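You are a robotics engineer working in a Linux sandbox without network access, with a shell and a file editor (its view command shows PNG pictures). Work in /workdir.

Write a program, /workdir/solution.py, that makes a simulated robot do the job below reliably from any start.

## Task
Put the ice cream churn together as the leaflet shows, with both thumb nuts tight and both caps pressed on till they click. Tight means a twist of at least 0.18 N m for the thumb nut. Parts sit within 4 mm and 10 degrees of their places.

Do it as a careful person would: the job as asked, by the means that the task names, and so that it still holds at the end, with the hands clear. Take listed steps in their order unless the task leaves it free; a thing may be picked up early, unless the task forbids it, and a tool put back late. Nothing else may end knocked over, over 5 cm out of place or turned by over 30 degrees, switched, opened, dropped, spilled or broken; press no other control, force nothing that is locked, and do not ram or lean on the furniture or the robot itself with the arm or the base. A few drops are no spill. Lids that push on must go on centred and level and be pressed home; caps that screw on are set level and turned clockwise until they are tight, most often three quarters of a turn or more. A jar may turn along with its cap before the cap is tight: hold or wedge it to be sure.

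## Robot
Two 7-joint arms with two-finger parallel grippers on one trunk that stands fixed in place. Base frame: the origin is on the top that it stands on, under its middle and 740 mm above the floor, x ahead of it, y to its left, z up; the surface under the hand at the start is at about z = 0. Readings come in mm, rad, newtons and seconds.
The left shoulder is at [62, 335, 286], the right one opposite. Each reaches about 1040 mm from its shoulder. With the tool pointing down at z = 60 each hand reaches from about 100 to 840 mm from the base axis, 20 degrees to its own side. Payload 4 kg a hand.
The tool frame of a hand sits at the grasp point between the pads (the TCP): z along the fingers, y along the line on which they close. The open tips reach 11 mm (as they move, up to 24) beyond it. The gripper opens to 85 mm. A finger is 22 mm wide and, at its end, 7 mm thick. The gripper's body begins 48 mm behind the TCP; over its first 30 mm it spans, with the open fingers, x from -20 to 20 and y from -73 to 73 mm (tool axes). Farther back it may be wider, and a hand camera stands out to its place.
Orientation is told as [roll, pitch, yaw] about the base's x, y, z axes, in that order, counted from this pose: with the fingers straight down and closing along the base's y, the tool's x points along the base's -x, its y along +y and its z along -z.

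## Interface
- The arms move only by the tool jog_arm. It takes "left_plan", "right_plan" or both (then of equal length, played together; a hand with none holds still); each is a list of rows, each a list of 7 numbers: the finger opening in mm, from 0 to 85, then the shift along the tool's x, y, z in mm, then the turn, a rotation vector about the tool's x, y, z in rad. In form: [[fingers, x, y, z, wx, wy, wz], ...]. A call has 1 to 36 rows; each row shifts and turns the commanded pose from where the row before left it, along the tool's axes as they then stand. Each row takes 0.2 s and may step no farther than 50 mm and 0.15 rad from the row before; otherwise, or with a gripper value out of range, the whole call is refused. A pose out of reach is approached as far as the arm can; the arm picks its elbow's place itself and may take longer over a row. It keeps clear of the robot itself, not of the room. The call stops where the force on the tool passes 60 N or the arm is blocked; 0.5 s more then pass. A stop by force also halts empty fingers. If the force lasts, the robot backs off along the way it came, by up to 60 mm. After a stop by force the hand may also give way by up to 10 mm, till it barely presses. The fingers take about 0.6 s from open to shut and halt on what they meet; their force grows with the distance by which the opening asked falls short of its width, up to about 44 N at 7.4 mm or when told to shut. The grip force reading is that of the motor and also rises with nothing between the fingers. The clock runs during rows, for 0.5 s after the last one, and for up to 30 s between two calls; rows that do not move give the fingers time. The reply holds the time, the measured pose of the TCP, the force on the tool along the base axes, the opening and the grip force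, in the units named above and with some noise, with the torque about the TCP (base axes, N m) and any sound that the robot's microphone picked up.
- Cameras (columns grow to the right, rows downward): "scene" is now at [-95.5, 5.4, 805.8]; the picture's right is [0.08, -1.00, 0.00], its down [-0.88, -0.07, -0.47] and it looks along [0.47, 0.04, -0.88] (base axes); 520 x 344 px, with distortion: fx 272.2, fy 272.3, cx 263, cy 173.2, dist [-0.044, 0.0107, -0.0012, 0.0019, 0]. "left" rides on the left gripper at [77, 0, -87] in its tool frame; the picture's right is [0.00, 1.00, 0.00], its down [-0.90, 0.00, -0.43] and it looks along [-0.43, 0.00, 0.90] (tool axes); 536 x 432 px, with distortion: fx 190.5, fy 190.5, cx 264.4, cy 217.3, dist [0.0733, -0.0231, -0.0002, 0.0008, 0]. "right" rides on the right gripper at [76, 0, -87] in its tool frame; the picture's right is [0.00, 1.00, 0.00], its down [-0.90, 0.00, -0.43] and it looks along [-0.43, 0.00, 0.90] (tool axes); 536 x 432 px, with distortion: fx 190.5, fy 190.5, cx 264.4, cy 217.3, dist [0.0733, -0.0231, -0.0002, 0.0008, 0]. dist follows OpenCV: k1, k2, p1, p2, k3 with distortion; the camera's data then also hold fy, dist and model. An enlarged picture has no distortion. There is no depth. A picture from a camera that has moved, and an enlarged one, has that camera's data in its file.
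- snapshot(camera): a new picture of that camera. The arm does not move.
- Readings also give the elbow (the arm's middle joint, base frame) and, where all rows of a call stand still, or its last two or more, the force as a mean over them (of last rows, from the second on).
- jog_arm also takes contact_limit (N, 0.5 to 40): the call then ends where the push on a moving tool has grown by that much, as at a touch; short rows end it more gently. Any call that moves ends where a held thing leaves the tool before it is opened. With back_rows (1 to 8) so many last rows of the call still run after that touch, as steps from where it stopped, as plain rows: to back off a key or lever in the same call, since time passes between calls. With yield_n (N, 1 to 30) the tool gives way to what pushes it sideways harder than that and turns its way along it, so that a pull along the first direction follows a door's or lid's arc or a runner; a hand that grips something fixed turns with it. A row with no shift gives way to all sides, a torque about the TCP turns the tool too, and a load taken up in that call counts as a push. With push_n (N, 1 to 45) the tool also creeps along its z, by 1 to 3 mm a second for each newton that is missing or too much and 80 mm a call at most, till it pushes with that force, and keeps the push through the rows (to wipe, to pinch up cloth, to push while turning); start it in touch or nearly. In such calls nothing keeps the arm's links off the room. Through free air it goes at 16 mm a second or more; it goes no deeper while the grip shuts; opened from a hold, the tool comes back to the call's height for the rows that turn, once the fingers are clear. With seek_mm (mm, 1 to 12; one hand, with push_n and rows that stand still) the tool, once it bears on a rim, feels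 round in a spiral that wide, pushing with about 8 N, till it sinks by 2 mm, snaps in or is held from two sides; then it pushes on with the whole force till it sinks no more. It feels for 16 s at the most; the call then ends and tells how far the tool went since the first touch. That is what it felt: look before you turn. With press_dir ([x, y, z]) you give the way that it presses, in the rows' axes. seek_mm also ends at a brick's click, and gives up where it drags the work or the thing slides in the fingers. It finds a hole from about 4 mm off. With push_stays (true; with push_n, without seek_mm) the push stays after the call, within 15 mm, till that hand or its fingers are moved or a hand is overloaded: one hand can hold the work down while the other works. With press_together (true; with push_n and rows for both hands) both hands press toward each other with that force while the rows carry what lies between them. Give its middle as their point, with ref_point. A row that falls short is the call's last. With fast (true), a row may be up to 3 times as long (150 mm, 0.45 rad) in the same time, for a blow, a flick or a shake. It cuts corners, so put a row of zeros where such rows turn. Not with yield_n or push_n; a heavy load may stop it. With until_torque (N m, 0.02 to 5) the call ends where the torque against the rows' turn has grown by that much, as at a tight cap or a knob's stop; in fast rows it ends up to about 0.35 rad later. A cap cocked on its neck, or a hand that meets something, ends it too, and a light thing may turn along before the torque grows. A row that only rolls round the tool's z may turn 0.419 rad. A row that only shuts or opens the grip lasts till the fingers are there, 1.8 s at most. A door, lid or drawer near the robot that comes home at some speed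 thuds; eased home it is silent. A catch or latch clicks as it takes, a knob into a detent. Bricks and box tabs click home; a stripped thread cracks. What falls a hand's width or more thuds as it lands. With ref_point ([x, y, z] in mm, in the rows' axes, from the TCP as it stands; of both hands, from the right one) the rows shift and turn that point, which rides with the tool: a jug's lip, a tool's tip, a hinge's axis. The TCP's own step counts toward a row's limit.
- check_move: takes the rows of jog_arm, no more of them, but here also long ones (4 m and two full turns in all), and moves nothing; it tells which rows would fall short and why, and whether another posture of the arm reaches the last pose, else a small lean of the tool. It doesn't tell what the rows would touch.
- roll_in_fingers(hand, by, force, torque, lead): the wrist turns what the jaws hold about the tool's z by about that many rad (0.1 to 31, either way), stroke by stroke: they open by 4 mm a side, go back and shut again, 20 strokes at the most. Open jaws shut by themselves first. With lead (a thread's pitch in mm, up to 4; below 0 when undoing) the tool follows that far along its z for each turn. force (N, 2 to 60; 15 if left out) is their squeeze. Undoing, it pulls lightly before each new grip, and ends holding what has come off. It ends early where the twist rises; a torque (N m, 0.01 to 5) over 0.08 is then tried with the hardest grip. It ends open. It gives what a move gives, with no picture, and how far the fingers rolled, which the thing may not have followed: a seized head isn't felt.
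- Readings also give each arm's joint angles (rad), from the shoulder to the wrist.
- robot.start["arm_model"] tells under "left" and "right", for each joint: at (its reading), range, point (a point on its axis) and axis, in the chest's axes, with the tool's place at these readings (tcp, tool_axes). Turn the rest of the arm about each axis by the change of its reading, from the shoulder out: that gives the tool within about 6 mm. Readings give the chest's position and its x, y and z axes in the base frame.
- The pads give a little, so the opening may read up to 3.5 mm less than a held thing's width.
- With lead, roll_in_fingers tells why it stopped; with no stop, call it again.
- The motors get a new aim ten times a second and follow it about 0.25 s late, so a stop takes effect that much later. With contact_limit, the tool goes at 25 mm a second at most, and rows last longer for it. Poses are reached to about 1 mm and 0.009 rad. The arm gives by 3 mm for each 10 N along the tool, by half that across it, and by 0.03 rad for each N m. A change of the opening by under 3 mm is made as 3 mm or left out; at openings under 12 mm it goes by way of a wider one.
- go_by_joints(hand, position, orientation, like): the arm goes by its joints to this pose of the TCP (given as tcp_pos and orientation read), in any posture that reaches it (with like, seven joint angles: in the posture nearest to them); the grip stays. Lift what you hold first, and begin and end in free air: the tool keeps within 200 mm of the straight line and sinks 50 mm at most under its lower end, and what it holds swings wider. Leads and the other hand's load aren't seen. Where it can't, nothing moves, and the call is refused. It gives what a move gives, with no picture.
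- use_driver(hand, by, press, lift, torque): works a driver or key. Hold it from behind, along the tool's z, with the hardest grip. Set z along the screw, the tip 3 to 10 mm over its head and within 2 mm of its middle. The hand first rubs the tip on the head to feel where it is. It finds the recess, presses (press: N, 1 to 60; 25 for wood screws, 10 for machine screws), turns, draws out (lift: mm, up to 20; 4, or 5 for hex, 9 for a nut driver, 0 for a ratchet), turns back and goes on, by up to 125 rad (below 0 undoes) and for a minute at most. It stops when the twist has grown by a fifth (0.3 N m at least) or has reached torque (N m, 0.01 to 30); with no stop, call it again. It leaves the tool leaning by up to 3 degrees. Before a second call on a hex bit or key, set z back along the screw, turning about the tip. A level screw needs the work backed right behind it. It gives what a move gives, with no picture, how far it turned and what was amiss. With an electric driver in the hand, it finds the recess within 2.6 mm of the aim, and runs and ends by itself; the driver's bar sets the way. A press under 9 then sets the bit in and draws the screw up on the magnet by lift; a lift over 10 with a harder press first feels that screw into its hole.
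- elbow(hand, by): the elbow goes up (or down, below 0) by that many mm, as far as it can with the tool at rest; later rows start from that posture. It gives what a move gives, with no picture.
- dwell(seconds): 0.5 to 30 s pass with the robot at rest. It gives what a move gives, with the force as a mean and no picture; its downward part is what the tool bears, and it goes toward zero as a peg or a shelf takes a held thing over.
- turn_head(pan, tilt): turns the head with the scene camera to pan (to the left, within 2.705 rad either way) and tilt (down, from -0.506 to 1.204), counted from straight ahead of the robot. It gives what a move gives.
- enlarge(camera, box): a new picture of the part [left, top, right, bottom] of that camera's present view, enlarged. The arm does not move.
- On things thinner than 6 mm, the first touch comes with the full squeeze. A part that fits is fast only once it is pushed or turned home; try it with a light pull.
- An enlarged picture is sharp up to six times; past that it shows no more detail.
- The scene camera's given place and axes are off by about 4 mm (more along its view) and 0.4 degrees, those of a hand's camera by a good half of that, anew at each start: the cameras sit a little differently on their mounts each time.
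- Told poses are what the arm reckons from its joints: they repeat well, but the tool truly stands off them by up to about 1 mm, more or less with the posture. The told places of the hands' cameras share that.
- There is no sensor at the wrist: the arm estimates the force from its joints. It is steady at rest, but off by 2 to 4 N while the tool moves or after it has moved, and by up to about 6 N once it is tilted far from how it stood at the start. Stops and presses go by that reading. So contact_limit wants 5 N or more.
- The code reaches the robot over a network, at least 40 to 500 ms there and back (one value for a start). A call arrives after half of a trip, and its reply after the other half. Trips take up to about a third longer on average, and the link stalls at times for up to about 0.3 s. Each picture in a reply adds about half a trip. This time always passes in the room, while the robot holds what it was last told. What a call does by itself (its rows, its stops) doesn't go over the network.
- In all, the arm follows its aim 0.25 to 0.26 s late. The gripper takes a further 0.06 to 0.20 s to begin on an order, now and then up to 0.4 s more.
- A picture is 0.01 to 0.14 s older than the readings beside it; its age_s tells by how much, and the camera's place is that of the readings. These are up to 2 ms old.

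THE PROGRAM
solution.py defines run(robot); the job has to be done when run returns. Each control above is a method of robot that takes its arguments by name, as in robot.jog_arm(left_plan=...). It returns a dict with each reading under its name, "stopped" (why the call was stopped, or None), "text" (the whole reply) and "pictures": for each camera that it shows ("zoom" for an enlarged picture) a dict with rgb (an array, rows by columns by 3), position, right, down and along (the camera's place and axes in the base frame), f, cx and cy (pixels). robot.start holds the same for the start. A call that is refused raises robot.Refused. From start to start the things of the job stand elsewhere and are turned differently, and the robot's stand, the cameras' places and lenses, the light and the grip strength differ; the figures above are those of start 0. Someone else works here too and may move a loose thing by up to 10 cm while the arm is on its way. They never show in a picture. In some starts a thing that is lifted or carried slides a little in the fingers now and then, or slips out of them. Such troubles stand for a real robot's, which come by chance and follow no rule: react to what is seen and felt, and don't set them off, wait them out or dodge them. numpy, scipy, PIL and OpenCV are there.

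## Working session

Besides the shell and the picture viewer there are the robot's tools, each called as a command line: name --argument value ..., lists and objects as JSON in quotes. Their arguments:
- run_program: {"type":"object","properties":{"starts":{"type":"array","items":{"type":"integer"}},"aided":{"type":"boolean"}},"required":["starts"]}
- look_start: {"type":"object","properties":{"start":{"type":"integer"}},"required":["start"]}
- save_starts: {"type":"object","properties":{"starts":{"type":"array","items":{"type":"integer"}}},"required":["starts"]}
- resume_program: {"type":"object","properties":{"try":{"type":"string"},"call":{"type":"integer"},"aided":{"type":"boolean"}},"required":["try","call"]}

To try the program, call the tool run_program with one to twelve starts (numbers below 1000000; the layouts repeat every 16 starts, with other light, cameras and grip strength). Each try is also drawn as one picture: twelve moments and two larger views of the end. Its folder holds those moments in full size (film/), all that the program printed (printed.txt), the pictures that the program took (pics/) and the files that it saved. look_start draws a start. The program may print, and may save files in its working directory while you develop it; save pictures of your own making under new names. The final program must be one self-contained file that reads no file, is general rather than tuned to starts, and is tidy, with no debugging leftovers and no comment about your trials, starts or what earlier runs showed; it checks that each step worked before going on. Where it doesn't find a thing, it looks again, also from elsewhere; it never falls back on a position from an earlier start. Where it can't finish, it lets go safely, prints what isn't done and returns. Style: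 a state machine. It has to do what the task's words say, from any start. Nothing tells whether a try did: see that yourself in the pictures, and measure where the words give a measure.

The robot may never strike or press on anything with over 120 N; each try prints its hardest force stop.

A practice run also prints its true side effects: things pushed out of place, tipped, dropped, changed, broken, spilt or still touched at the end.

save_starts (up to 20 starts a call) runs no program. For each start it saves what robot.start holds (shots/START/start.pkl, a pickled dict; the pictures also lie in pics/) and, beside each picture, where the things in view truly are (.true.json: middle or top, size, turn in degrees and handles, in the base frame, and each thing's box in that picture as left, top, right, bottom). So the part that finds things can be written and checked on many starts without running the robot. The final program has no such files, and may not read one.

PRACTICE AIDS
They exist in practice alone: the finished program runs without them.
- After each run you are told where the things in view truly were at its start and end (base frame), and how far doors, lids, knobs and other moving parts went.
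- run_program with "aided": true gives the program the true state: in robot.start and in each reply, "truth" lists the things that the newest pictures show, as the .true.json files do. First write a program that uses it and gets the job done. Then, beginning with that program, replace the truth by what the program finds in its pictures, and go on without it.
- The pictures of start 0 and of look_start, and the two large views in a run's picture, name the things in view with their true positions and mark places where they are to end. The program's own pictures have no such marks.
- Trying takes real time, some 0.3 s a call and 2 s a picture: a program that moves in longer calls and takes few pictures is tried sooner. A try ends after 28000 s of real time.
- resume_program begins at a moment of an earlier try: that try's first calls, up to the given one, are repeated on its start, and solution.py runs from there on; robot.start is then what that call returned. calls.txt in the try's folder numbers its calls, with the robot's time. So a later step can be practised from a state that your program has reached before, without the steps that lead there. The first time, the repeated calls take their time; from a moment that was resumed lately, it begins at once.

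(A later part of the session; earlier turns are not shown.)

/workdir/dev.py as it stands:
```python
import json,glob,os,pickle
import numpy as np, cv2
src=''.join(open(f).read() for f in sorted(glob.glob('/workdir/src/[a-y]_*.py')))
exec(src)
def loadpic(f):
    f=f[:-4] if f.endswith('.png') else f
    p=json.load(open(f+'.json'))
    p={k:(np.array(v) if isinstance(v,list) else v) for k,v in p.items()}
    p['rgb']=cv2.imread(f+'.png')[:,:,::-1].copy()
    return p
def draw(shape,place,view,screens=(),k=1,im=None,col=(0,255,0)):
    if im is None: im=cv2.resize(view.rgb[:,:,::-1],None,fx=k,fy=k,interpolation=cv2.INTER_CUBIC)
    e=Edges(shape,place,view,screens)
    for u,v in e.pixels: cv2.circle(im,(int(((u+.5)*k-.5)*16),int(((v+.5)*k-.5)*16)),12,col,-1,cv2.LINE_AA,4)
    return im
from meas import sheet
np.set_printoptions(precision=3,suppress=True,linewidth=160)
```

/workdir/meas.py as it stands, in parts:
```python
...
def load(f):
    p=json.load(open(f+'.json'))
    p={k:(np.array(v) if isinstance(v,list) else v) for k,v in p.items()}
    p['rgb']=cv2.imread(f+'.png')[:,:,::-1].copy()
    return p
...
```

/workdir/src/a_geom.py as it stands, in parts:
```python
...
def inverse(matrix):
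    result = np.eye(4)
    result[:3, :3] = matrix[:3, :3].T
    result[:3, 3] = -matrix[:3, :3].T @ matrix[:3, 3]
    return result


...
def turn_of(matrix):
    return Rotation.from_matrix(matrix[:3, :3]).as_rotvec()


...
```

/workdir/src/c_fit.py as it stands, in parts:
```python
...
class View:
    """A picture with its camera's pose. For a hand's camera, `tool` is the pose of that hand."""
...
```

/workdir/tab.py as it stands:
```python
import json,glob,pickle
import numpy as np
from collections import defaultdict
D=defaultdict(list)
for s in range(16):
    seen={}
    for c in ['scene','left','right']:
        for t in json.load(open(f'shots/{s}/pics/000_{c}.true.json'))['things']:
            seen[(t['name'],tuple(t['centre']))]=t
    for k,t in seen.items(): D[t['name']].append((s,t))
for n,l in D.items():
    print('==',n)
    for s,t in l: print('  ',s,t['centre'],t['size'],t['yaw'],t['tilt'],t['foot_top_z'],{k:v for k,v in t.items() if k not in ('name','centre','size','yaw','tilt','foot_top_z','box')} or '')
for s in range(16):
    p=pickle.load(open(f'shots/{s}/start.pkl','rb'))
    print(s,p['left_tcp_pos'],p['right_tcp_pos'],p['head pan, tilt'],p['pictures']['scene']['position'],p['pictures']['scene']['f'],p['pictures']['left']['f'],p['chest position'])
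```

```bash
cd /workdir && cut -c1-260 runs/012_start13/printed.txt | head -60; echo; cut -c1-400 runs/012_start7/printed.txt | head -60; python3 tab.py
```

```text
right 2.3 [ 0.834  0.466 -0.119  1.311  0.054  1.37   2.267] [ 76.128  -0.381 -87.347] [-0.002  0.002  0.003]
right 0.8 [ 1.524  0.637  1.15   1.344 -0.578  1.515  1.293] [ 75.541  -0.456 -87.449] [-0.     0.003 -0.001]
right -0.8 [ 1.609  0.841  1.552  1.346 -0.85   1.705 -0.103] [ 75.711  -0.116 -86.749] [ 0.002  0.004 -0.003]
right -2.3 [ 1.59   1.028  1.841  1.344 -1.066  1.913 -1.464] [ 75.619   0.356 -87.125] [ 0.001  0.004 -0.001]
left 2.3 [ 1.131  0.274  0.543  1.627 -0.148  1.285 -2.122] [ 75.716   0.879 -87.204] [-0.     0.002  0.001]
left 0.8 [ 0.286  0.314 -0.595  1.599  0.185  1.286 -0.972] [ 76.514  -0.25  -87.347] [0.002 0.002 0.001]
left -0.8 [-0.115  0.698 -1.508  1.587  0.696  1.518  0.12 ] [ 75.938  -0.662 -87.35 ] [ 0.    -0.001 -0.001]
left -2.3 [-0.054  0.99  -1.864  1.588  0.965  1.803  1.344] [ 75.448  -0.044 -87.474] [-0.001 -0.     0.002]
BAD clock: 102.7
left_tcp_pos: [494.3, 202.0, 248.1]
left_orientation: [-0.004, 0.007, -3.087]
left_wrist_force: [0.9, 0.5, -0.2]
left_wrist_torque: [0.08, 0.38, 0.22]
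left_finger_gap: 85.1
left_gripper_force: 0.1
left_joint angles: [-0.41, 0.707, -1.251, 1.539, 0.684, 1.389, -0.948]
left_elbow: [302.0, 445.9, 610.0]
right_tcp_pos: [398.5, -400.4, 390.5]
right_orientation: [0.0, -0.004, -1.835]
right_wrist_force: [0.0, 0.6, 0.5]
right_wrist_torque: [-0.18, -0.07, -0.03]
right_finger_gap: 85.1
right_gripper_force: 0.1
right_joint angles: [0.843, 0.11, 1.196, 1.539, -0.098, 1.562, 1.656]
right_elbow: [100.9, -297.8, 703.1]
left joints allow a turn about the tool's z of: [4.363, -2.618]
chest position: [0.0, 0.1, 286.0]
chest axes: [[1.0, 0.0, 0.0], [0.0, 1.0, 0.0], [0.0, 0.0, 1.0]]
head pan, tilt: [0.049, 1.051]
BAD clock: 104.0
left_tcp_pos: [495.4, 201.9, 118.0]
left_orientation: [-0.005, 0.005, -3.087]
left_wrist_force: [1.0, 1.0, -0.2]
left_wrist_torque: [-0.2, 0.17, 0.05]
left_finger_gap: 85.1
left_gripper_force: 0.1
left_joint angles: [-0.351, 0.864, -1.103, 1.738, 0.867, 1.11, -1.096]
left_elbow: [354.0, 447.0, 564.2]
right_tcp_pos: [398.5, -400.5, 390.6]
right_orientation: [0.0, -0.004, -1.835]
right_wrist_force: [-0.1, 0.6, 0.5]
right_wrist_torque: [-0.18, -0.09, -0.03]
right_finger_gap: 85.1
right_gripper_force: 0.0
right_joint angles: [0.843, 0.108, 1.196, 1.539, -0.098, 1.56, 1.656]
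right_elbow: [100.9, -297.8, 703.1]
left joints allow a turn about the tool's z of: [4.538, -3.665]
chest position: [0.0, 0.1, 286.0]
chest axes: [[1.0, 0.0, 0.0], [0.0, 1.0, 0.0], [0.0, 0.0, 1.0]]
head pan, tilt: [0.049, 1.051]
BAD clock: 107.8
left_tcp_pos: [572.0, 205.8, 119.0]
left_orientation: [-0.005, 0.001, 1.396]
left_wrist_force: [-0.5, 0.7, 0.0]
left_wrist_torque: [0.06, -0.13, 0.29]
left_finger_gap: 85.1
left_gripper_force: 0.1
left_joint angles: [-0.365, 1.147, -1.374, 1.466, 1.126, 1.431, 0.717]
left_elbow: [412.2, 476.1, 465.1]
right_tcp_pos: [398.5, -400.5, 390.5]

right 2.3 [ 0.799  0.471 -0.183  1.307  0.091  1.374  2.234] [ 75.767   0.232 -87.055] [0.    0.004 0.001]
right 0.8 [ 1.499  0.613  1.082  1.342 -0.534  1.494  1.258] [ 75.89   -0.505 -87.2  ] [0.002 0.002 0.001]
right -0.8 [ 1.606  0.806  1.494  1.347 -0.806  1.667 -0.129] [ 75.386  -0.854 -86.899] [ 0.002  0.002 -0.001]
right -2.3 [ 1.595  0.998  1.801  1.349 -1.037  1.88  -1.471] [ 75.197   0.26  -87.152] [ 0.001  0.001 -0.   ]
left 2.3 [ 1.117  0.265  0.518  1.634 -0.138  1.278 -2.135] [ 76.16    0.594 -87.104] [ 0.002 -0.     0.   ]
left 0.8 [ 0.265  0.318 -0.623  1.597  0.192  1.29  -0.977] [ 77.131  -0.08  -86.8  ] [ 0.001 -0.001  0.   ]
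left -0.8 [-0.119  0.667 -1.473  1.595  0.667  1.485  0.152] [ 77.087  -0.759 -86.614] [ 0.     0.001 -0.002]
left -2.3 [-0.063  0.956 -1.824  1.585  0.935  1.77   1.372] [ 76.214  -0.471 -87.073] [-0.     0.001 -0.003]
BAD clock: 86.7
left_tcp_pos: [775.0, 272.2, 143.5]
left_orientation: [-0.005, 0.002, 1.676]
left_wrist_force: [2.0, 0.9, 2.5]
left_wrist_torque: [-0.15, 0.26, -0.16]
left_finger_gap: 85.3
left_gripper_force: 0.0
left_joint angles: [0.072, 1.346, -0.935, 0.04, 0.929, 1.768, 1.361]
left_elbow: [468.0, 309.0, 385.0]
left hand out of reach, approached as far as the arm can: row 14 (row 14: joint 4 at its end (1 is at the shoulder); short by 6.0 mm and 0.122 rad)
right_tcp_pos: [399.5, -399.8, 390.0]
right_orientation: [0.0, -0.002, -1.81]
right_wrist_force: [-1.2, 0.4, -0.3]
right_wrist_torque: [0.0, -0.21, -0.04]
right_finger_gap: 85.3
right_gripper_force: 0.1
right_joint angles: [0.824, 0.108, 1.171, 1.539, -0.098, 1.56, 1.677]
right_elbow: [101.9, -299.1, 703.1]
left joints allow a turn about the tool's z of: [1.571, -4.363]
chest position: [0.1, 0.0, 285.7]
chest axes: [[1.0, 0.0, 0.0], [0.0, 1.0, 0.0], [0.0, 0.0, 1.0]]
head pan, tilt: [0.126, 1.042]
BAD clock: 92.6
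left_tcp_pos: [773.1, 302.2, 143.6]
left_orientation: [0.007, 0.0, -1.508]
left_wrist_force: [-0.2, 1.6, 1.6]
left_wrist_torque: [-0.28, 0.0, -0.1]
left_finger_gap: 85.3
left_gripper_force: 0.0
left_joint angles: [-0.017, 1.293, -0.777, 0.192, 0.75, 1.703, -1.754]
left_elbow: [462.9, 343.9, 406.0]
right_tcp_pos: [399.5, -399.6, 389.9]
right_orientation: [0.0, -0.002, -1.81]
right_wrist_force: [-1.2, 0.5, -0.3]
right_wrist_torque: [-0.07, -0.25, -0.04]
right_finger_gap: 85.3
right_gripper_force: 0.0
right_joint angles: [0.824, 0.108, 1.169, 1.539, -0.098, 1.56, 1.677]
right_elbow: [101.9, -299.1, 703.1]
left joints allow a turn about the tool's z of: [4.712, -1.222]
chest position: [0.1, 0.0, 285.7]
chest axes: [[1.0, 0.0, 0.0], [0.0, 1.0, 0.0], [0.0, 0.0, 1.0]]
head pan, tilt: [0.126, 1.042]
BAD clock: 97.2
left_tcp_pos: [476.3, 117.1, 169.0]
left_orientation: [0.0, 0.01, -3.091]
left_wrist_force: [1.7, 1.4, 1.0]
left_wrist_torque: [-0.15, 0.26, -0.06]
left_finger_gap: 85.3
left_gripper_force: 0.1
left_joint angles: [-0.202, 0.881, -1.267, 1.63, 0.881, 1.297, -1.272]
left_elbow: [372.1, 404.0, 557.8]
== churn tub
   0 [414.0, 6.0, 81.0] [226.0, 176.0, 162.0] 114.0 0 [0.0, 162.0] 
   1 [359.0, 17.0, 81.0] [226.0, 176.0, 162.0] -59.0 0 [0.0, 162.0] 
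   2 [392.0, 27.0, 81.0] [226.0, 176.0, 162.0] -28.0 0 [0.0, 162.0] 
   3 [241.0, 134.0, 81.0] [226.0, 176.0, 162.0] -52.0 0 [0.0, 162.0] 
   4 [364.0, 60.0, 81.0] [226.0, 176.0, 162.0] 45.0 0 [0.0, 162.0] 
   5 [222.0, 106.0, 81.0] [226.0, 176.0, 162.0] -23.0 0 [0.0, 162.0] 
   6 [150.0, 134.0, 81.0] [226.0, 176.0, 162.0] 93.0 0 [0.0, 162.0] 
   7 [364.0, 60.0, 81.0] [226.0, 176.0, 162.0] 45.0 0 [0.0, 162.0] 
   8 [209.0, -209.0, 81.0] [226.0, 176.0, 162.0] -90.0 0 [0.0, 162.0] 
   9 [446.0, 58.0, 81.0] [226.0, 176.0, 162.0] -42.0 0 [0.0, 162.0] 
   10 [315.0, -21.0, 81.0] [226.0, 176.0, 162.0] -43.0 0 [0.0, 162.0] 
   11 [388.0, 63.0, 81.0] [226.0, 176.0, 162.0] 41.0 0 [0.0, 162.0] 
   12 [426.0, 32.0, 81.0] [226.0, 176.0, 162.0] -132.0 0 [0.0, 162.0] 
   13 [364.0, 60.0, 81.0] [226.0, 176.0, 162.0] 45.0 0 [0.0, 162.0] 
   14 [392.0, 53.0, 81.0] [226.0, 176.0, 162.0] 53.0 0 [0.0, 162.0] 
   15 [432.0, 55.0, 81.0] [226.0, 176.0, 162.0] -139.0 0 [0.0, 162.0] 
== cream can
   0 [286.0, -184.0, 53.0] [100.0, 100.0, 106.0] -147.0 0 [0.0, 106.0] 
   1 [151.0, -57.0, 53.0] [100.0, 100.0, 106.0] -47.0 0 [0.0, 106.0] 
   2 [167.0, -58.0, 53.0] [100.0, 100.0, 106.0] -154.0 0 [0.0, 106.0] 
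   3 [390.0, -98.0, 53.0] [100.0, 100.0, 106.0] -22.0 0 [0.0, 106.0] 
   4 [203.0, -97.0, 53.0] [100.0, 100.0, 106.0] -141.0 0 [0.0, 106.0] 
   5 [177.0, -118.0, 53.0] [100.0, 100.0, 106.0] 167.0 0 [0.0, 106.0] 
   6 [-50.0, 134.0, 53.0] [100.0, 100.0, 106.0] 9.0 0 [0.0, 106.0] 
   7 [168.0, -59.0, 53.0] [100.0, 100.0, 106.0] -121.0 0 [0.0, 106.0] 
   8 [331.0, 11.0, 53.0] [100.0, 100.0, 106.0] -178.0 0 [0.0, 106.0] 
   9 [226.0, -7.0, 53.0] [100.0, 100.0, 106.0] 173.0 0 [0.0, 106.0] 
   10 [146.0, 168.0, 53.0] [100.0, 100.0, 106.0] 123.0 0 [0.0, 106.0] 
   11 [166.0, -28.0, 53.0] [100.0, 100.0, 106.0] -118.0 0 [0.0, 106.0] 
   12 [235.0, -64.0, 53.0] [100.0, 100.0, 106.0] 93.0 0 [0.0, 106.0] 
   13 [153.0, -13.0, 53.0] [100.0, 100.0, 106.0] 66.0 0 [0.0, 106.0] 
   14 [142.0, 63.0, 53.0] [100.0, 100.0, 106.0] -68.0 0 [0.0, 106.0] 
   15 [200.0, 100.0, 53.0] [100.0, 100.0, 106.0] 66.0 0 [0.0, 106.0] 
== dasher shaft
   0 [81.0, -152.0, 83.0] [88.0, 12.0, 166.0] 45.0 0 [0.0, 167.0] 
   1 [81.0, -152.0, 83.0] [88.0, 12.0, 166.0] 45.0 0 [0.0, 167.0] 
   2 [81.0, -152.0, 83.0] [88.0, 12.0, 166.0] 45.0 0 [0.0, 167.0] 
   3 [81.0, -152.0, 83.0] [88.0, 12.0, 166.0] 45.0 0 [0.0, 167.0] 
   4 [81.0, -152.0, 83.0] [88.0, 12.0, 166.0] 45.0 0 [0.0, 167.0] 
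   5 [165.0, -250.0, 83.0] [88.0, 12.0, 166.0] 90.0 0 [0.0, 167.0] 
   6 [115.0, -200.0, 83.0] [88.0, 12.0, 166.0] 90.0 0 [0.0, 167.0] 
   7 [81.0, -152.0, 83.0] [88.0, 12.0, 166.0] 45.0 0 [0.0, 167.0] 
   8 [235.0, 150.0, 83.0] [88.0, 12.0, 166.0] -90.0 0 [0.0, 167.0] 
   9 [117.0, -117.0, 83.0] [88.0, 12.0, 166.0] 45.0 0 [0.0, 167.0] 
   10 [11.0, -152.0, 83.0] [88.0, 12.0, 166.0] 45.0 0 [0.0, 167.0] 
   11 [81.0, -152.0, 83.0] [88.0, 12.0, 166.0] 45.0 0 [0.0, 167.0] 
   12 [81.0, -81.0, 83.0] [88.0, 12.0, 166.0] 45.0 0 [0.0, 167.0] 
   13 [81.0, -152.0, 83.0] [88.0, 12.0, 166.0] 45.0 0 [0.0, 167.0] 
   14 [81.0, -152.0, 83.0] [88.0, 12.0, 166.0] 45.0 0 [0.0, 167.0] 
   15 [81.0, -81.0, 83.0] [88.0, 12.0, 166.0] 45.0 0 [0.0, 167.0] 
== can lid
   0 [192.0, 115.0, 13.0] [104.0, 104.0, 25.0] 179.0 0 [0.0, 25.0] 
   1 [285.0, -215.0, 13.0] [104.0, 104.0, 25.0] 150.0 0 [0.0, 25.0] 
   2 [301.0, -188.0, 13.0] [104.0, 104.0, 25.0] 51.0 0 [0.0, 25.0] 
   3 [297.0, -201.0, 13.0] [104.0, 104.0, 25.0] -50.0 0 [0.0, 25.0] 
   4 [445.0, -107.0, 13.0] [104.0, 104.0, 25.0] 143.0 0 [0.0, 25.0] 
   5 [331.0, -107.0, 13.0] [104.0, 104.0, 25.0] -119.0 0 [0.0, 25.0] 
   6 [333.0, 85.0, 13.0] [104.0, 104.0, 25.0] -110.0 0 [0.0, 25.0] 
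   7 [404.0, -153.0, 13.0] [104.0, 104.0, 25.0] 77.0 0 [0.0, 25.0] 
   8 [142.0, 20.0, 13.0] [104.0, 104.0, 25.0] 92.0 0 [0.0, 25.0] 
   9 [369.0, -164.0, 13.0] [104.0, 104.0, 25.0] -67.0 0 [0.0, 25.0] 
   10 [220.0, -207.0, 13.0] [104.0, 104.0, 25.0] 31.0 0 [0.0, 25.0] 
   11 [307.0, -208.0, 13.0] [104.0, 104.0, 25.0] -63.0 0 [0.0, 25.0] 
   12 [207.0, 154.0, 13.0] [104.0, 104.0, 25.0] 101.0 0 [0.0, 25.0] 
   13 [311.0, -177.0, 13.0] [104.0, 104.0, 25.0] 129.0 0 [0.0, 25.0] 
   14 [247.0, -80.0, 13.0] [104.0, 104.0, 25.0] -39.0 0 [0.0, 25.0] 
   15 [264.0, -70.0, 13.0] [104.0, 104.0, 25.0] -154.0 0 [0.0, 25.0] 
== wooden scraper
   0 [198.0, -269.0, 51.0] [22.0, 12.0, 57.0] 45.0 0 [22.0, 79.0] 
   0 [156.0, -226.0, 51.0] [22.0, 12.0, 57.0] 45.0 0 [22.0, 79.0] 
   1 [198.0, -269.0, 51.0] [22.0, 12.0, 57.0] 45.0 0 [22.0, 79.0] 
   1 [156.0, -226.0, 51.0] [22.0, 12.0, 57.0] 45.0 0 [22.0, 79.0] 
   2 [198.0, -269.0, 51.0] [22.0, 12.0, 57.0] 45.0 0 [22.0, 79.0] 
   2 [156.0, -226.0, 51.0] [22.0, 12.0, 57.0] 45.0 0 [22.0, 79.0] 
   3 [198.0, -269.0, 51.0] [22.0, 12.0, 57.0] 45.0 0 [22.0, 79.0] 
   3 [156.0, -226.0, 51.0] [22.0, 12.0, 57.0] 45.0 0 [22.0, 79.0] 
   4 [198.0, -269.0, 51.0] [22.0, 12.0, 57.0] 45.0 0 [22.0, 79.0] 
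   4 [156.0, -226.0, 51.0] [22.0, 12.0, 57.0] 45.0 0 [22.0, 79.0] 
   5 [330.0, -250.0, 51.0] [22.0, 12.0, 57.0] 90.0 0 [22.0, 79.0] 
   5 [270.0, -250.0, 51.0] [22.0, 12.0, 57.0] 90.0 0 [22.0, 79.0] 
   6 [280.0, -200.0, 51.0] [22.0, 12.0, 57.0] 90.0 0 [22.0, 79.0] 
   6 [220.0, -200.0, 51.0] [22.0, 12.0, 57.0] 90.0 0 [22.0, 79.0] 
   7 [198.0, -269.0, 51.0] [22.0, 12.0, 57.0] 45.0 0 [22.0, 79.0] 
   7 [156.0, -226.0, 51.0] [22.0, 12.0, 57.0] 45.0 0 [22.0, 79.0] 
   8 [70.0, 150.0, 51.0] [22.0, 12.0, 57.0] -90.0 0 [22.0, 79.0] 
   8 [130.0, 150.0, 51.0] [22.0, 12.0, 57.0] -90.0 0 [22.0, 79.0] 
   9 [233.0, -233.0, 51.0] [22.0, 12.0, 57.0] 45.0 0 [22.0, 79.0] 
   9 [191.0, -191.0, 51.0] [22.0, 12.0, 57.0] 45.0 0 [22.0, 79.0] 
   10 [127.0, -269.0, 51.0] [22.0, 12.0, 57.0] 45.0 0 [22.0, 79.0] 
   10 [85.0, -226.0, 51.0] [22.0, 12.0, 57.0] 45.0 0 [22.0, 79.0] 
   11 [198.0, -269.0, 51.0] [22.0, 12.0, 57.0] 45.0 0 [22.0, 79.0] 
   11 [156.0, -226.0, 51.0] [22.0, 12.0, 57.0] 45.0 0 [22.0, 79.0] 
   12 [198.0, -198.0, 51.0] [22.0, 12.0, 57.0] 45.0 0 [22.0, 79.0] 
   12 [156.0, -156.0, 51.0] [22.0, 12.0, 57.0] 45.0 0 [22.0, 79.0] 
   13 [198.0, -269.0, 51.0] [22.0, 12.0, 57.0] 45.0 0 [22.0, 79.0] 
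   13 [156.0, -226.0, 51.0] [22.0, 12.0, 57.0] 45.0 0 [22.0, 79.0] 
   14 [198.0, -269.0, 51.0] [22.0, 12.0, 57.0] 45.0 0 [22.0, 79.0] 
   14 [156.0, -226.0, 51.0] [22.0, 12.0, 57.0] 45.0 0 [22.0, 79.0] 
   15 [198.0, -198.0, 51.0] [22.0, 12.0, 57.0] 45.0 0 [22.0, 79.0] 
   15 [156.0, -156.0, 51.0] [22.0, 12.0, 57.0] 45.0 0 [22.0, 79.0] 
== bridge bar
   0 [400.0, 272.0, 5.0] [224.0, 42.0, 10.0] 43.0 0 [0.0, 10.0] 
   1 [539.0, 269.0, 5.0] [224.0, 42.0, 10.0] 114.0 0 [0.0, 10.0] 
   2 [547.0, 292.0, 5.0] [224.0, 42.0, 10.0] -127.0 0 [0.0, 10.0] 
   3 [555.0, 436.0, 5.0] [224.0, 42.0, 10.0] 41.0 0 [0.0, 10.0] 
   4 [606.0, 444.0, 5.0] [224.0, 42.0, 10.0] -126.0 0 [0.0, 10.0] 
   5 [174.0, 429.0, 5.0] [224.0, 42.0, 10.0] 98.0 0 [0.0, 10.0] 
   6 [83.0, 571.0, 5.0] [224.0, 42.0, 10.0] 86.0 0 [0.0, 10.0] 
   7 [565.0, 379.0, 5.0] [224.0, 42.0, 10.0] -128.0 0 [0.0, 10.0] 
   8 [238.0, -477.0, 5.0] [224.0, 42.0, 10.0] -96.0 0 [0.0, 10.0] 
   9 [652.0, 358.0, 5.0] [224.0, 42.0, 10.0] -105.0 0 [0.0, 10.0] 
   10 [366.0, 283.0, 5.0] [224.0, 42.0, 10.0] 41.0 0 [0.0, 10.0] 
   11 [363.0, 231.0, 5.0] [224.0, 42.0, 10.0] 45.0 0 [0.0, 10.0] 
   12 [485.0, 401.0, 5.0] [224.0, 42.0, 10.0] 36.0 0 [0.0, 10.0] 
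   13 [553.0, 294.0, 5.0] [224.0, 42.0, 10.0] 37.0 0 [0.0, 10.0] 
   14 [369.0, 256.0, 5.0] [224.0, 42.0, 10.0] 51.0 0 [0.0, 10.0] 
   15 [456.0, 425.0, 5.0] [224.0, 42.0, 10.0] -149.0 0 [0.0, 10.0] 
== bearing collar
   0 [672.0, 369.0, 4.0] [26.0, 26.0, 8.0] 103.0 0 [0.0, 8.0] 
   1 [696.0, 220.0, 4.0] [26.0, 26.0, 8.0] -133.0 0 [0.0, 8.0] 
   2 [586.0, 106.0, 4.0] [26.0, 26.0, 8.0] 124.0 0 [0.0, 8.0] 
   3 [491.0, 69.0, 4.0] [26.0, 26.0, 8.0] 101.0 0 [0.0, 8.0] 
   4 [253.0, 230.0, 4.0] [26.0, 26.0, 8.0] -171.0 0 [0.0, 8.0] 
   5 [310.0, 327.0, 4.0] [26.0, 26.0, 8.0] -149.0 0 [0.0, 8.0] 
   6 [206.0, 392.0, 4.0] [26.0, 26.0, 8.0] -129.0 0 [0.0, 8.0] 
   7 [467.0, 191.0, 4.0] [26.0, 26.0, 8.0] 61.0 0 [0.0, 8.0] 
   8 [131.0, -707.0, 4.0] [26.0, 26.0, 8.0] -178.0 0 [0.0, 8.0] 
   9 [629.0, 57.0, 4.0] [26.0, 26.0, 8.0] 74.0 0 [0.0, 8.0] 
   10 [571.0, 104.0, 4.0] [26.0, 26.0, 8.0] 32.0 0 [0.0, 8.0] 
   11 [553.0, 244.0, 4.0] [26.0, 26.0, 8.0] 179.0 0 [0.0, 8.0] 
   12 [380.0, 305.0, 4.0] [26.0, 26.0, 8.0] 46.0 0 [0.0, 8.0] 
   13 [639.0, 180.0, 4.0] [26.0, 26.0, 8.0] -157.0 0 [0.0, 8.0] 
   14 [518.0, 146.0, 4.0] [26.0, 26.0, 8.0] -30.0 0 [0.0, 8.0] 
   15 [531.0, 334.0, 4.0] [26.0, 26.0, 8.0] -106.0 0 [0.0, 8.0] 
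== crank arm
   0 [570.0, 159.0, 37.0] [89.0, 26.0, 74.0] 3.0 0 [0.0, 74.0] 
   1 [192.0, 222.0, 37.0] [89.0, 26.0, 74.0] 162.0 0 [0.0, 74.0] 
   2 [648.0, 156.0, 37.0] [89.0, 26.0, 74.0] -180.0 0 [0.0, 74.0] 
   3 [548.0, 228.0, 37.0] [89.0, 26.0, 74.0] -164.0 0 [0.0, 74.0] 
   4 [222.0, 115.0, 37.0] [89.0, 26.0, 74.0] -134.0 0 [0.0, 74.0] 
   5 [393.0, 36.0, 37.0] [89.0, 26.0, 74.0] -85.0 0 [0.0, 74.0] 
   6 [322.0, 609.0, 37.0] [89.0, 26.0, 74.0] 165.0 0 [0.0, 74.0] 
   7 [781.0, 274.0, 37.0] [89.0, 26.0, 74.0] -138.0 0 [0.0, 74.0] 
   8 [60.0, -146.0, 37.0] [89.0, 26.0, 74.0] 50.0 0 [0.0, 74.0] 
   9 [602.0, 143.0, 37.0] [89.0, 26.0, 74.0] -27.0 0 [0.0, 74.0] 
   10 [615.0, 201.0, 37.0] [89.0, 26.0, 74.0] 179.0 0 [0.0, 74.0] 
   11 [543.0, 349.0, 37.0] [89.0, 26.0, 74.0] -14.0 0 [0.0, 74.0] 
   12 [682.0, 277.0, 37.0] [89.0, 26.0, 74.0] 20.0 0 [0.0, 74.0] 
   13 [744.0, 293.0, 37.0] [89.0, 26.0, 74.0] 31.0 0 [0.0, 74.0] 
   14 [450.0, -110.0, 37.0] [89.0, 26.0, 74.0] 12.0 0 [0.0, 74.0] 
   15 [735.0, 514.0, 37.0] [89.0, 26.0, 74.0] 131.0 0 [0.0, 74.0] 
== crank grip
   0 [535.0, 365.0, 25.0] [28.0, 28.0, 50.0] -71.0 0 [0.0, 50.0] 
   1 [658.0, 115.0, 25.0] [28.0, 28.0, 50.0] -177.0 0 [0.0, 50.0] 
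   2 [627.0, 263.0, 25.0] [28.0, 28.0, 50.0] 62.0 0 [0.0, 50.0] 
   3 [577.0, 367.0, 25.0] [28.0, 28.0, 50.0] -104.0 0 [0.0, 50.0] 
   4 [458.0, 346.0, 25.0] [28.0, 28.0, 50.0] 159.0 0 [0.0, 50.0] 
   5 [394.0, 457.0, 25.0] [28.0, 28.0, 50.0] 35.0 0 [0.0, 50.0] 
   6 [270.0, 291.0, 25.0] [28.0, 28.0, 50.0] -132.0 0 [0.0, 50.0] 
   7 [545.0, 149.0, 25.0] [28.0, 28.0, 50.0] 3.0 0 [0.0, 50.0] 
   8 [301.0, -665.0, 25.0] [28.0, 28.0, 50.0] 67.0 0 [0.0, 50.0] 
   9 [509.0, 263.0, 25.0] [28.0, 28.0, 50.0] -31.0 0 [0.0, 50.0] 
   10 [499.0, 214.0, 25.0] [28.0, 28.0, 50.0] 129.0 0 [0.0, 50.0] 
   11 [529.0, -9.0, 25.0] [28.0, 28.0, 50.0] -22.0 0 [0.0, 50.0] 
   12 [562.0, 303.0, 25.0] [28.0, 28.0, 50.0] -73.0 0 [0.0, 50.0] 
   13 [572.0, 206.0, 25.0] [28.0, 28.0, 50.0] 173.0 0 [0.0, 50.0] 
   14 [597.0, 443.0, 25.0] [28.0, 28.0, 50.0] -33.0 0 [0.0, 50.0] 
   15 [692.0, 241.0, 25.0] [28.0, 28.0, 50.0] 15.0 0 [0.0, 50.0] 
== thumb nut
   0 [462.0, 181.0, 8.0] [26.0, 26.0, 16.0] 91.0 0 [0.0, 16.0] 
   0 [533.0, 291.0, 8.0] [26.0, 26.0, 16.0] 151.0 0 [0.0, 16.0] 
   1 [288.0, 204.0, 8.0] [26.0, 26.0, 16.0] 49.0 0 [0.0, 16.0] 
   1 [625.0, 323.0, 8.0] [26.0, 26.0, 16.0] -27.0 0 [0.0, 16.0] 
   2 [728.0, 180.0, 8.0] [26.0, 26.0, 16.0] 141.0 0 [0.0, 16.0] 
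   2 [301.0, 195.0, 8.0] [26.0, 26.0, 16.0] -47.0 0 [0.0, 16.0] 
   3 [475.0, 164.0, 8.0] [26.0, 26.0, 16.0] -171.0 0 [0.0, 16.0] 
   3 [668.0, 156.0, 8.0] [26.0, 26.0, 16.0] -114.0 0 [0.0, 16.0] 
   4 [513.0, 223.0, 8.0] [26.0, 26.0, 16.0] 30.0 0 [0.0, 16.0] 
   4 [578.0, 110.0, 8.0] [26.0, 26.0, 16.0] -67.0 0 [0.0, 16.0] 
   5 [259.0, 558.0, 8.0] [26.0, 26.0, 16.0] 103.0 0 [0.0, 16.0] 
   5 [396.0, 253.0, 8.0] [26.0, 26.0, 16.0] 87.0 0 [0.0, 16.0] 
   6 [368.0, 403.0, 8.0] [26.0, 26.0, 16.0] 178.0 0 [0.0, 16.0] 
   6 [178.0, 464.0, 8.0] [26.0, 26.0, 16.0] 71.0 0 [0.0, 16.0] 
   7 [263.0, 195.0, 8.0] [26.0, 26.0, 16.0] -9.0 0 [0.0, 16.0] 
   7 [461.0, -45.0, 8.0] [26.0, 26.0, 16.0] -169.0 0 [0.0, 16.0] 
   8 [377.0, -172.0, 8.0] [26.0, 26.0, 16.0] 63.0 0 [0.0, 16.0] 
   8 [99.0, -595.0, 8.0] [26.0, 26.0, 16.0] -14.0 0 [0.0, 16.0] 
   9 [249.0, 178.0, 8.0] [26.0, 26.0, 16.0] 7.0 0 [0.0, 16.0] 
   9 [725.0, 184.0, 8.0] [26.0, 26.0, 16.0] 97.0 0 [0.0, 16.0] 
   10 [497.0, 146.0, 8.0] [26.0, 26.0, 16.0] -119.0 0 [0.0, 16.0] 
   10 [739.0, 337.0, 8.0] [26.0, 26.0, 16.0] 10.0 0 [0.0, 16.0] 
   11 [663.0, 88.0, 8.0] [26.0, 26.0, 16.0] -109.0 0 [0.0, 16.0] 
   11 [476.0, 240.0, 8.0] [26.0, 26.0, 16.0] -34.0 0 [0.0, 16.0] 
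   12 [657.0, 454.0, 8.0] [26.0, 26.0, 16.0] 40.0 0 [0.0, 16.0] 
   12 [321.0, 251.0, 8.0] [26.0, 26.0, 16.0] 163.0 0 [0.0, 16.0] 
   13 [329.0, 197.0, 8.0] [26.0, 26.0, 16.0] -61.0 0 [0.0, 16.0] 
   13 [727.0, 174.0, 8.0] [26.0, 26.0, 16.0] -55.0 0 [0.0, 16.0] 
   14 [518.0, -43.0, 8.0] [26.0, 26.0, 16.0] -20.0 0 [0.0, 16.0] 
   14 [583.0, 129.0, 8.0] [26.0, 26.0, 16.0] 111.0 0 [0.0, 16.0] 
   15 [492.0, 294.0, 8.0] [26.0, 26.0, 16.0] -87.0 0 [0.0, 16.0] 
   15 [626.0, 294.0, 8.0] [26.0, 26.0, 16.0] 12.0 0 [0.0, 16.0] 
== shaft cap
   0 [617.0, 82.0, 9.0] [22.0, 22.0, 18.0] -31.0 0 [0.0, 18.0] 
   1 [682.0, 284.0, 9.0] [22.0, 22.0, 18.0] 6.0 0 [0.0, 18.0] 
   2 [769.0, 368.0, 9.0] [22.0, 22.0, 18.0] 165.0 0 [0.0, 18.0] 
   3 [380.0, 49.0, 9.0] [22.0, 22.0, 18.0] -81.0 0 [0.0, 18.0] 
   4 [426.0, 208.0, 9.0] [22.0, 22.0, 18.0] -115.0 0 [0.0, 18.0] 
   5 [299.0, 447.0, 9.0] [22.0, 22.0, 18.0] -135.0 0 [0.0, 18.0] 
   6 [237.0, 561.0, 9.0] [22.0, 22.0, 18.0] -170.0 0 [0.0, 18.0] 
   7 [681.0, 275.0, 9.0] [22.0, 22.0, 18.0] -142.0 0 [0.0, 18.0] 
   8 [90.0, -547.0, 9.0] [22.0, 22.0, 18.0] 124.0 0 [0.0, 18.0] 
   9 [474.0, 309.0, 9.0] [22.0, 22.0, 18.0] -134.0 0 [0.0, 18.0] 
   10 [389.0, 157.0, 9.0] [22.0, 22.0, 18.0] -79.0 0 [0.0, 18.0] 
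   11 [792.0, 254.0, 9.0] [22.0, 22.0, 18.0] -145.0 0 [0.0, 18.0] 
   12 [406.0, 240.0, 9.0] [22.0, 22.0, 18.0] 56.0 0 [0.0, 18.0] 
   13 [627.0, 276.0, 9.0] [22.0, 22.0, 18.0] -37.0 0 [0.0, 18.0] 
   14 [747.0, 230.0, 9.0] [22.0, 22.0, 18.0] -81.0 0 [0.0, 18.0] 
   15 [321.0, 197.0, 9.0] [22.0, 22.0, 18.0] -45.0 0 [0.0, 18.0] 
== grip cap
   0 [688.0, 149.0, 8.0] [16.0, 16.0, 16.0] -170.0 0 [0.0, 16.0] 
   1 [488.0, 167.0, 8.0] [16.0, 16.0, 16.0] 49.0 0 [0.0, 16.0] 
   2 [775.0, 240.0, 8.0] [16.0, 16.0, 16.0] 106.0 0 [0.0, 16.0] 
   3 [298.0, 259.0, 8.0] [16.0, 16.0, 16.0] -68.0 0 [0.0, 16.0] 
   4 [741.0, 287.0, 8.0] [16.0, 16.0, 16.0] 52.0 0 [0.0, 16.0] 
   5 [227.0, 269.0, 8.0] [16.0, 16.0, 16.0] -95.0 0 [0.0, 16.0] 
   6 [221.0, 470.0, 8.0] [16.0, 16.0, 16.0] -96.0 0 [0.0, 16.0] 
   7 [400.0, 226.0, 8.0] [16.0, 16.0, 16.0] -108.0 0 [0.0, 16.0] 
   8 [171.0, -533.0, 8.0] [16.0, 16.0, 16.0] 124.0 0 [0.0, 16.0] 
   9 [670.0, 84.0, 8.0] [16.0, 16.0, 16.0] 26.0 0 [0.0, 16.0] 
   10 [592.0, 292.0, 8.0] [16.0, 16.0, 16.0] 168.0 0 [0.0, 16.0] 
   11 [678.0, 359.0, 8.0] [16.0, 16.0, 16.0] 44.0 0 [0.0, 16.0] 
   12 [511.0, 270.0, 8.0] [16.0, 16.0, 16.0] 174.0 0 [0.0, 16.0] 
   13 [549.0, 43.0, 8.0] [16.0, 16.0, 16.0] -143.0 0 [0.0, 16.0] 
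   14 [481.0, 199.0, 8.0] [16.0, 16.0, 16.0] -41.0 0 [0.0, 16.0] 
   15 [762.0, 340.0, 8.0] [16.0, 16.0, 16.0] -25.0 0 [0.0, 16.0] 
== leaflet
   0 [353.0, 497.0, 133.0] [420.0, 193.0, 265.0] 42.0 0 [0.0, 265.0] 
   1 [390.0, 488.0, 133.0] [420.0, 193.0, 265.0] 48.0 0 [0.0, 265.0] 
   2 [368.0, 471.0, 133.0] [420.0, 193.0, 265.0] 39.0 0 [0.0, 265.0] 
   3 [417.0, 507.0, 133.0] [420.0, 193.0, 265.0] 43.0 0 [0.0, 265.0] 
   4 [376.0, 472.0, 133.0] [420.0, 193.0, 265.0] 44.0 0 [0.0, 265.0] 
   7 [360.0, 500.0, 133.0] [420.0, 193.0, 265.0] 35.0 0 [0.0, 265.0] 
   8 [487.0, -463.0, 133.0] [420.0, 193.0, 265.0] -99.0 0 [0.0, 265.0] 
   9 [340.0, 488.0, 133.0] [420.0, 193.0, 265.0] 40.0 0 [0.0, 265.0] 
   10 [339.0, 502.0, 133.0] [420.0, 193.0, 265.0] 45.0 0 [0.0, 265.0] 
   11 [394.0, 514.0, 133.0] [420.0, 193.0, 265.0] 44.0 0 [0.0, 265.0] 
   12 [290.0, 524.0, 133.0] [420.0, 193.0, 265.0] 50.0 0 [0.0, 265.0] 
   13 [403.0, 499.0, 133.0] [420.0, 193.0, 265.0] 60.0 0 [0.0, 265.0] 
   14 [369.0, 497.0, 133.0] [420.0, 193.0, 265.0] 44.0 0 [0.0, 265.0] 
   15 [291.0, 512.0, 133.0] [420.0, 193.0, 265.0] 43.0 0 [0.0, 265.0] 
0 [458.2, 427.6, 379.9] [376.3, -9.3, 304.1] [0.084, 1.084] [-95.5   5.4 805.8] 272.2 190.5 [0.1, -0.0, 285.8]
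1 [458.9, 291.8, 320.3] [453.1, -80.5, 363.9] [-0.033, 1.063] [-93.8  -2.2 807.3] 271.9 190.5 [-0.2, -0.0, 285.8]
2 [439.9, 319.1, 367.5] [499.1, -335.3, 244.0] [0.29, 1.033] [-94.6  19.4 809.3] 208.5 190.5 [0.0, -0.0, 285.8]
3 [515.7, 490.8, 300.5] [376.0, -18.7, 309.2] [0.035, 1.094] [-96.    2.2 805.2] 218.3 190.5 [-0.1, 0.1, 285.8]
4 [424.2, 461.8, 331.3] [498.4, -335.5, 331.4] [0.031, 1.107] [-96.7   1.9 804.4] 265.1 190.5 [-0.1, -0.1, 285.8]
5 [410.2, 549.3, 366.6] [375.3, 25.7, 338.2] [0.115, 1.141] [-99.8   6.9 802.2] 213.0 190.5 [-0.0, 0.1, 285.7]
6 [426.3, 519.8, 391.5] [371.6, 56.8, 264.1] [0.648, 1.136] [-111.3   36.9  802.5] 238.4 190.5 [0.2, -0.2, 285.9]
7 [456.6, 401.7, 301.4] [373.5, -41.9, 328.7] [0.126, 1.042] [-92.9   8.5 808.7] 221.8 190.5 [0.1, 0.0, 285.7]
8 [543.2, -24.7, 312.1] [412.0, -472.0, 329.5] [-0.485, 1.201] [-110.1  -26.4  798.8] 282.3 190.5 [0.0, -0.2, 285.8]
9 [418.9, 346.8, 368.2] [373.3, -47.1, 320.6] [0.169, 1.054] [-94.1  11.2 807.9] 221.5 190.5 [-0.0, -0.0, 285.8]
10 [372.3, 270.8, 379.6] [498.8, -336.0, 244.1] [-0.04, 1.117] [-97.5  -2.5 803.8] 252.7 190.5 [0.2, 0.0, 285.8]
11 [468.3, 277.6, 291.4] [369.0, -73.9, 324.1] [0.267, 1.07] [-96.6  17.4 806.8] 271.8 190.5 [-0.0, 0.0, 285.9]
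12 [397.3, 370.5, 341.6] [373.7, 41.8, 341.2] [0.183, 1.061] [-94.8  12.  807.3] 243.9 190.5 [-0.1, -0.1, 285.9]
13 [455.6, 395.6, 297.2] [372.7, -45.5, 391.6] [0.049, 1.051] [-93.    3.2 808.1] 261.7 190.5 [0.0, 0.1, 286.0]
14 [454.3, 408.2, 375.3] [499.2, -336.0, 244.4] [0.229, 1.093] [-97.5  14.5 805.3] 283.9 190.5 [-0.1, 0.0, 285.8]
15 [469.5, 476.6, 364.1] [374.9, -30.4, 321.9] [0.487, 1.094] [-103.3   29.9  805.2] 249.5 190.5 [0.1, -0.1, 285.8]
```

View /workdir/start0/pics/000_scene.png

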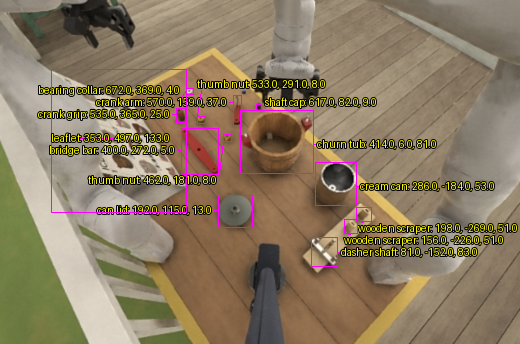

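```bash
cd /workdir && ls runs/012_start13; grep -n "" runs/012_start13/calls.txt | sed -n 50,75p | cut -c1-700; grep -c BAD runs/012_start13/printed.txt; grep -n -i "reach\|short\|stopp" runs/012_start13/printed.txt runs/012_start7/printed.txt | cut -c1-300
```

```text
calls.txt
data.pkl
film
film.png
pics
printed.txt
solution.py
50:50 75.2 s enlarge
51:51 80.8 s jog_arm
52:52 81.0 s enlarge
53:53 83.2 s jog_arm
54:54 85.7 s jog_arm
55:55 86.9 s jog_arm
56:56 87.1 s enlarge
57:57 91.4 s jog_arm
58:58 91.6 s enlarge
59:59 97.3 s jog_arm
60:60 97.5 s enlarge
61:61 99.2 s jog_arm
62:62 102.7 s jog_arm
63:63 104.0 s jog_arm
64:64 104.2 s enlarge
65:65 107.8 s jog_arm
66:66 108.0 s enlarge
67:67 113.5 s jog_arm
68:68 113.7 s enlarge
69:69 115.8 s jog_arm
70:70 118.9 s jog_arm
71:71 121.0 s jog_arm
72:72 121.2 s enlarge
73:73 124.8 s jog_arm
74:74 125.0 s enlarge
75:75 130.6 s jog_arm
21
runs/012_start7/printed.txt:18:left hand out of reach, approached as far as the arm can: row 14 (row 14: joint 4 at its end (1 is at the shoulder); short by 6.0 mm and 0.122 rad)
runs/012_start7/printed.txt:95:stopped in row 3 (left hand): the force on the tool passed its limit at 77 N (the readings are from after the stop); the commanded pose is now the measured one
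runs/012_start7/printed.txt:171:left hand out of reach, approached as far as the arm can: row 3 (row 3: joint 4 at its end (1 is at the shoulder); short by 12.0 mm and 0.0 rad)
```

```bash
cd /workdir && cat > t2.py <<'EOF'
from dev import *
def loaddata(f):
    T,out=pickle.load(open(f,'rb'))
    res=[]
    for n,name,d in out:
        v=View.__new__(View); v.__dict__.update(d); res.append((n,name,v))
    return T,res
if __name__=='__main__':
  for s in (13,7):
    T,D=loaddata(f'runs/012_start{s}/data.pkl')
    print({k:[(t['centre'],t['yaw']) for t in v] for k,v in T.items()})
    for n,name,v in D[:16]:
        m=inverse(v.tool)@v.told
        print(n,name,m[:3,3],turn_of(m),v.told[:3,3], v.tool[:3,3])
EOF
python3 t2.py
```

```text
{'churn tub': [([364.0, 60.0, 81.0], 45.0)], 'cream can': [([153.0, -13.0, 53.0], 66.0)], 'dasher shaft': [([81.0, -152.0, 83.0], 45.0)], 'can lid': [([311.0, -177.0, 13.0], 129.0)], 'wooden scraper': [([198.0, -269.0, 51.0], 45.0), ([156.0, -226.0, 51.0], 45.0)], 'bridge bar': [([553.0, 294.0, 5.0], 37.0)], 'bearing collar': [([639.0, 180.0, 4.0], -157.0)], 'crank arm': [([744.0, 293.0, 37.0], 31.0)], 'crank grip': [([572.0, 206.0, 25.0], 173.0)], 'thumb nut': [([329.0, 197.0, 8.0], -61.0), ([727.0, 174.0, 8.0], -55.0)], 'shaft cap': [([627.0, 276.0, 9.0], -37.0)], 'grip cap': [([549.0, 43.0, 8.0], -143.0)], 'leaflet': [([403.0, 499.0, 133.0], 60.0)]}
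right tub [ 76.212  -0.174 -87.248] [-0.351 -0.351  1.545] [287.6  53.7 377.3] [363.4  59.7 289.9]
right tub [ 76.128  -0.381 -87.347] [-0.351 -0.351  1.545] [287.7  53.5 377.4] [363.4  59.7 289.9]
right tub [ 75.541  -0.456 -87.349] [-0.35  -0.349  1.542] [352.7 133.8 377.2] [364.1  59.3 289.7]
right tub [ 75.541  -0.456 -87.449] [-0.35  -0.348  1.541] [352.7 133.8 377.3] [364.1  59.3 289.7]
right tub [ 75.6    -0.029 -86.649] [-0.349 -0.347  1.541] [438.5  69.2 377. ] [363.6  60.3 290.2]
right tub [ 75.711  -0.116 -86.749] [-0.349 -0.347  1.539] [438.6  69.3 377.1] [363.6  60.3 290.2]
right tub [ 75.6     0.454 -87.126] [-0.349 -0.348  1.543] [377.5 -14.3 377. ] [364.3  59.7 289.5]
right tub [ 75.619   0.356 -87.125] [-0.35  -0.347  1.541] [377.6 -14.3 377. ] [364.3  59.7 289.5]
right cream can [ 75.265  -0.63  -87.051] [-0.35  -0.347  1.543] [152.8 -13.5 263.6] [155.3 -88.9 176.7]
right cream can [ 74.973   0.045 -87.051] [-0.347 -0.347  1.541] [226.4 -27.7 263.2] [153.1 -12.8 176. ]
right cream can [ 76.18   -0.054 -87.1  ] [-0.35  -0.351  1.543] [ 50.2  12.5 262.9] [124.1  -6.  175.8]
right can lid [ 75.459  -0.545 -87.526] [-0.349 -0.348  1.544] [ 310.5 -177.5  216.7] [ 261.7 -235.4  129.4]
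right can lid [ 75.686  -0.125 -86.599] [-0.348 -0.349  1.542] [ 355.3 -237.7  217.2] [ 310.4 -177.2  130.3]
right can lid [ 75.784  -0.318 -87.28 ] [-0.35  -0.349  1.544] [251.6 -89.8 217. ] [ 294.5 -152.8  130.1]
left tub [ 75.816   0.878 -87.204] [-0.351 -0.349  1.543] [367.2 136.5 377.2] [365.2  60.7 290. ]
left tub [ 75.716   0.879 -87.204] [-0.351 -0.348  1.544] [367.2 136.4 377.2] [365.2  60.7 290. ]
{'churn tub': [([364.0, 60.0, 81.0], 45.0)], 'cream can': [([168.0, -59.0, 53.0], -121.0)], 'dasher shaft': [([81.0, -152.0, 83.0], 45.0)], 'can lid': [([404.0, -153.0, 13.0], 77.0)], 'wooden scraper': [([198.0, -269.0, 51.0], 45.0), ([156.0, -226.0, 51.0], 45.0)], 'bridge bar': [([565.0, 379.0, 5.0], -128.0)], 'bearing collar': [([467.0, 191.0, 4.0], 61.0)], 'crank arm': [([781.0, 274.0, 37.0], -138.0)], 'crank grip': [([545.0, 149.0, 25.0], 3.0)], 'thumb nut': [([263.0, 195.0, 8.0], -9.0), ([461.0, -45.0, 8.0], -169.0)], 'shaft cap': [([681.0, 275.0, 9.0], -142.0)], 'grip cap': [([400.0, 226.0, 8.0], -108.0)], 'leaflet': [([360.0, 500.0, 133.0], 35.0)]}
right tub [ 75.838   0.639 -86.858] [-0.352 -0.348  1.542] [287.5  55.8 376.1] [363.4  60.1 289.4]
right tub [ 75.767   0.232 -87.055] [-0.353 -0.348  1.543] [287.6  55.4 376.3] [363.4  60.1 289.4]
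right tub [ 75.89   -0.505 -87.2  ] [-0.35  -0.348  1.543] [352.8 134.4 376.8] [364.4  59.4 289.6]
right tub [ 75.89   -0.505 -87.2  ] [-0.35  -0.348  1.543] [352.8 134.4 376.8] [364.4  59.4 289.6]
right tub [ 75.275  -0.766 -87.   ] [-0.349 -0.348  1.542] [438.6  69.3 377.1] [364.3  59.6 289.8]
right tub [ 75.386  -0.854 -86.899] [-0.35  -0.347  1.541] [438.7  69.4 377. ] [364.3  59.6 289.8]
right tub [ 75.197   0.26  -87.152] [-0.349 -0.349  1.542] [378.3 -14.6 376.8] [364.5  59.5 289.8]
right tub [ 75.197   0.26  -87.152] [-0.349 -0.349  1.542] [378.3 -14.6 376.8] [364.5  59.5 289.8]
right cream can [ 75.59    0.054 -87.403] [-0.348 -0.345  1.544] [167.3 -58.9 263.7] [ 162.7 -134.7  176.6]
right cream can [ 74.845  -0.102 -86.9  ] [-0.349 -0.345  1.545] [239.6 -80.6 262.8] [168.  -58.8 175.9]
right cream can [ 76.392   0.356 -86.952] [-0.351 -0.35   1.545] [ 67.3 -23.3 263.1] [139.6 -48.5 176.3]
right can lid [ 75.699  -0.513 -87.051] [-0.348 -0.345  1.543] [ 402.7 -154.   217.7] [ 349.3 -207.9  130.8]
right can lid [ 74.87    0.079 -86.927] [-0.347 -0.349  1.542] [ 443.4 -217.   218.3] [ 404.4 -153.6  131. ]
right can lid [ 75.983  -0.307 -86.805] [-0.35  -0.349  1.543] [351.7 -61.  217.2] [ 389.7 -127.2  130.7]
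left tub [ 76.16    0.594 -87.104] [-0.348 -0.348  1.543] [365.8 137.5 377.2] [364.6  61.  290.4]
left tub [ 76.16    0.594 -87.104] [-0.348 -0.348  1.543] [365.8 137.5 377.2] [364.6  61.  290.4]
```

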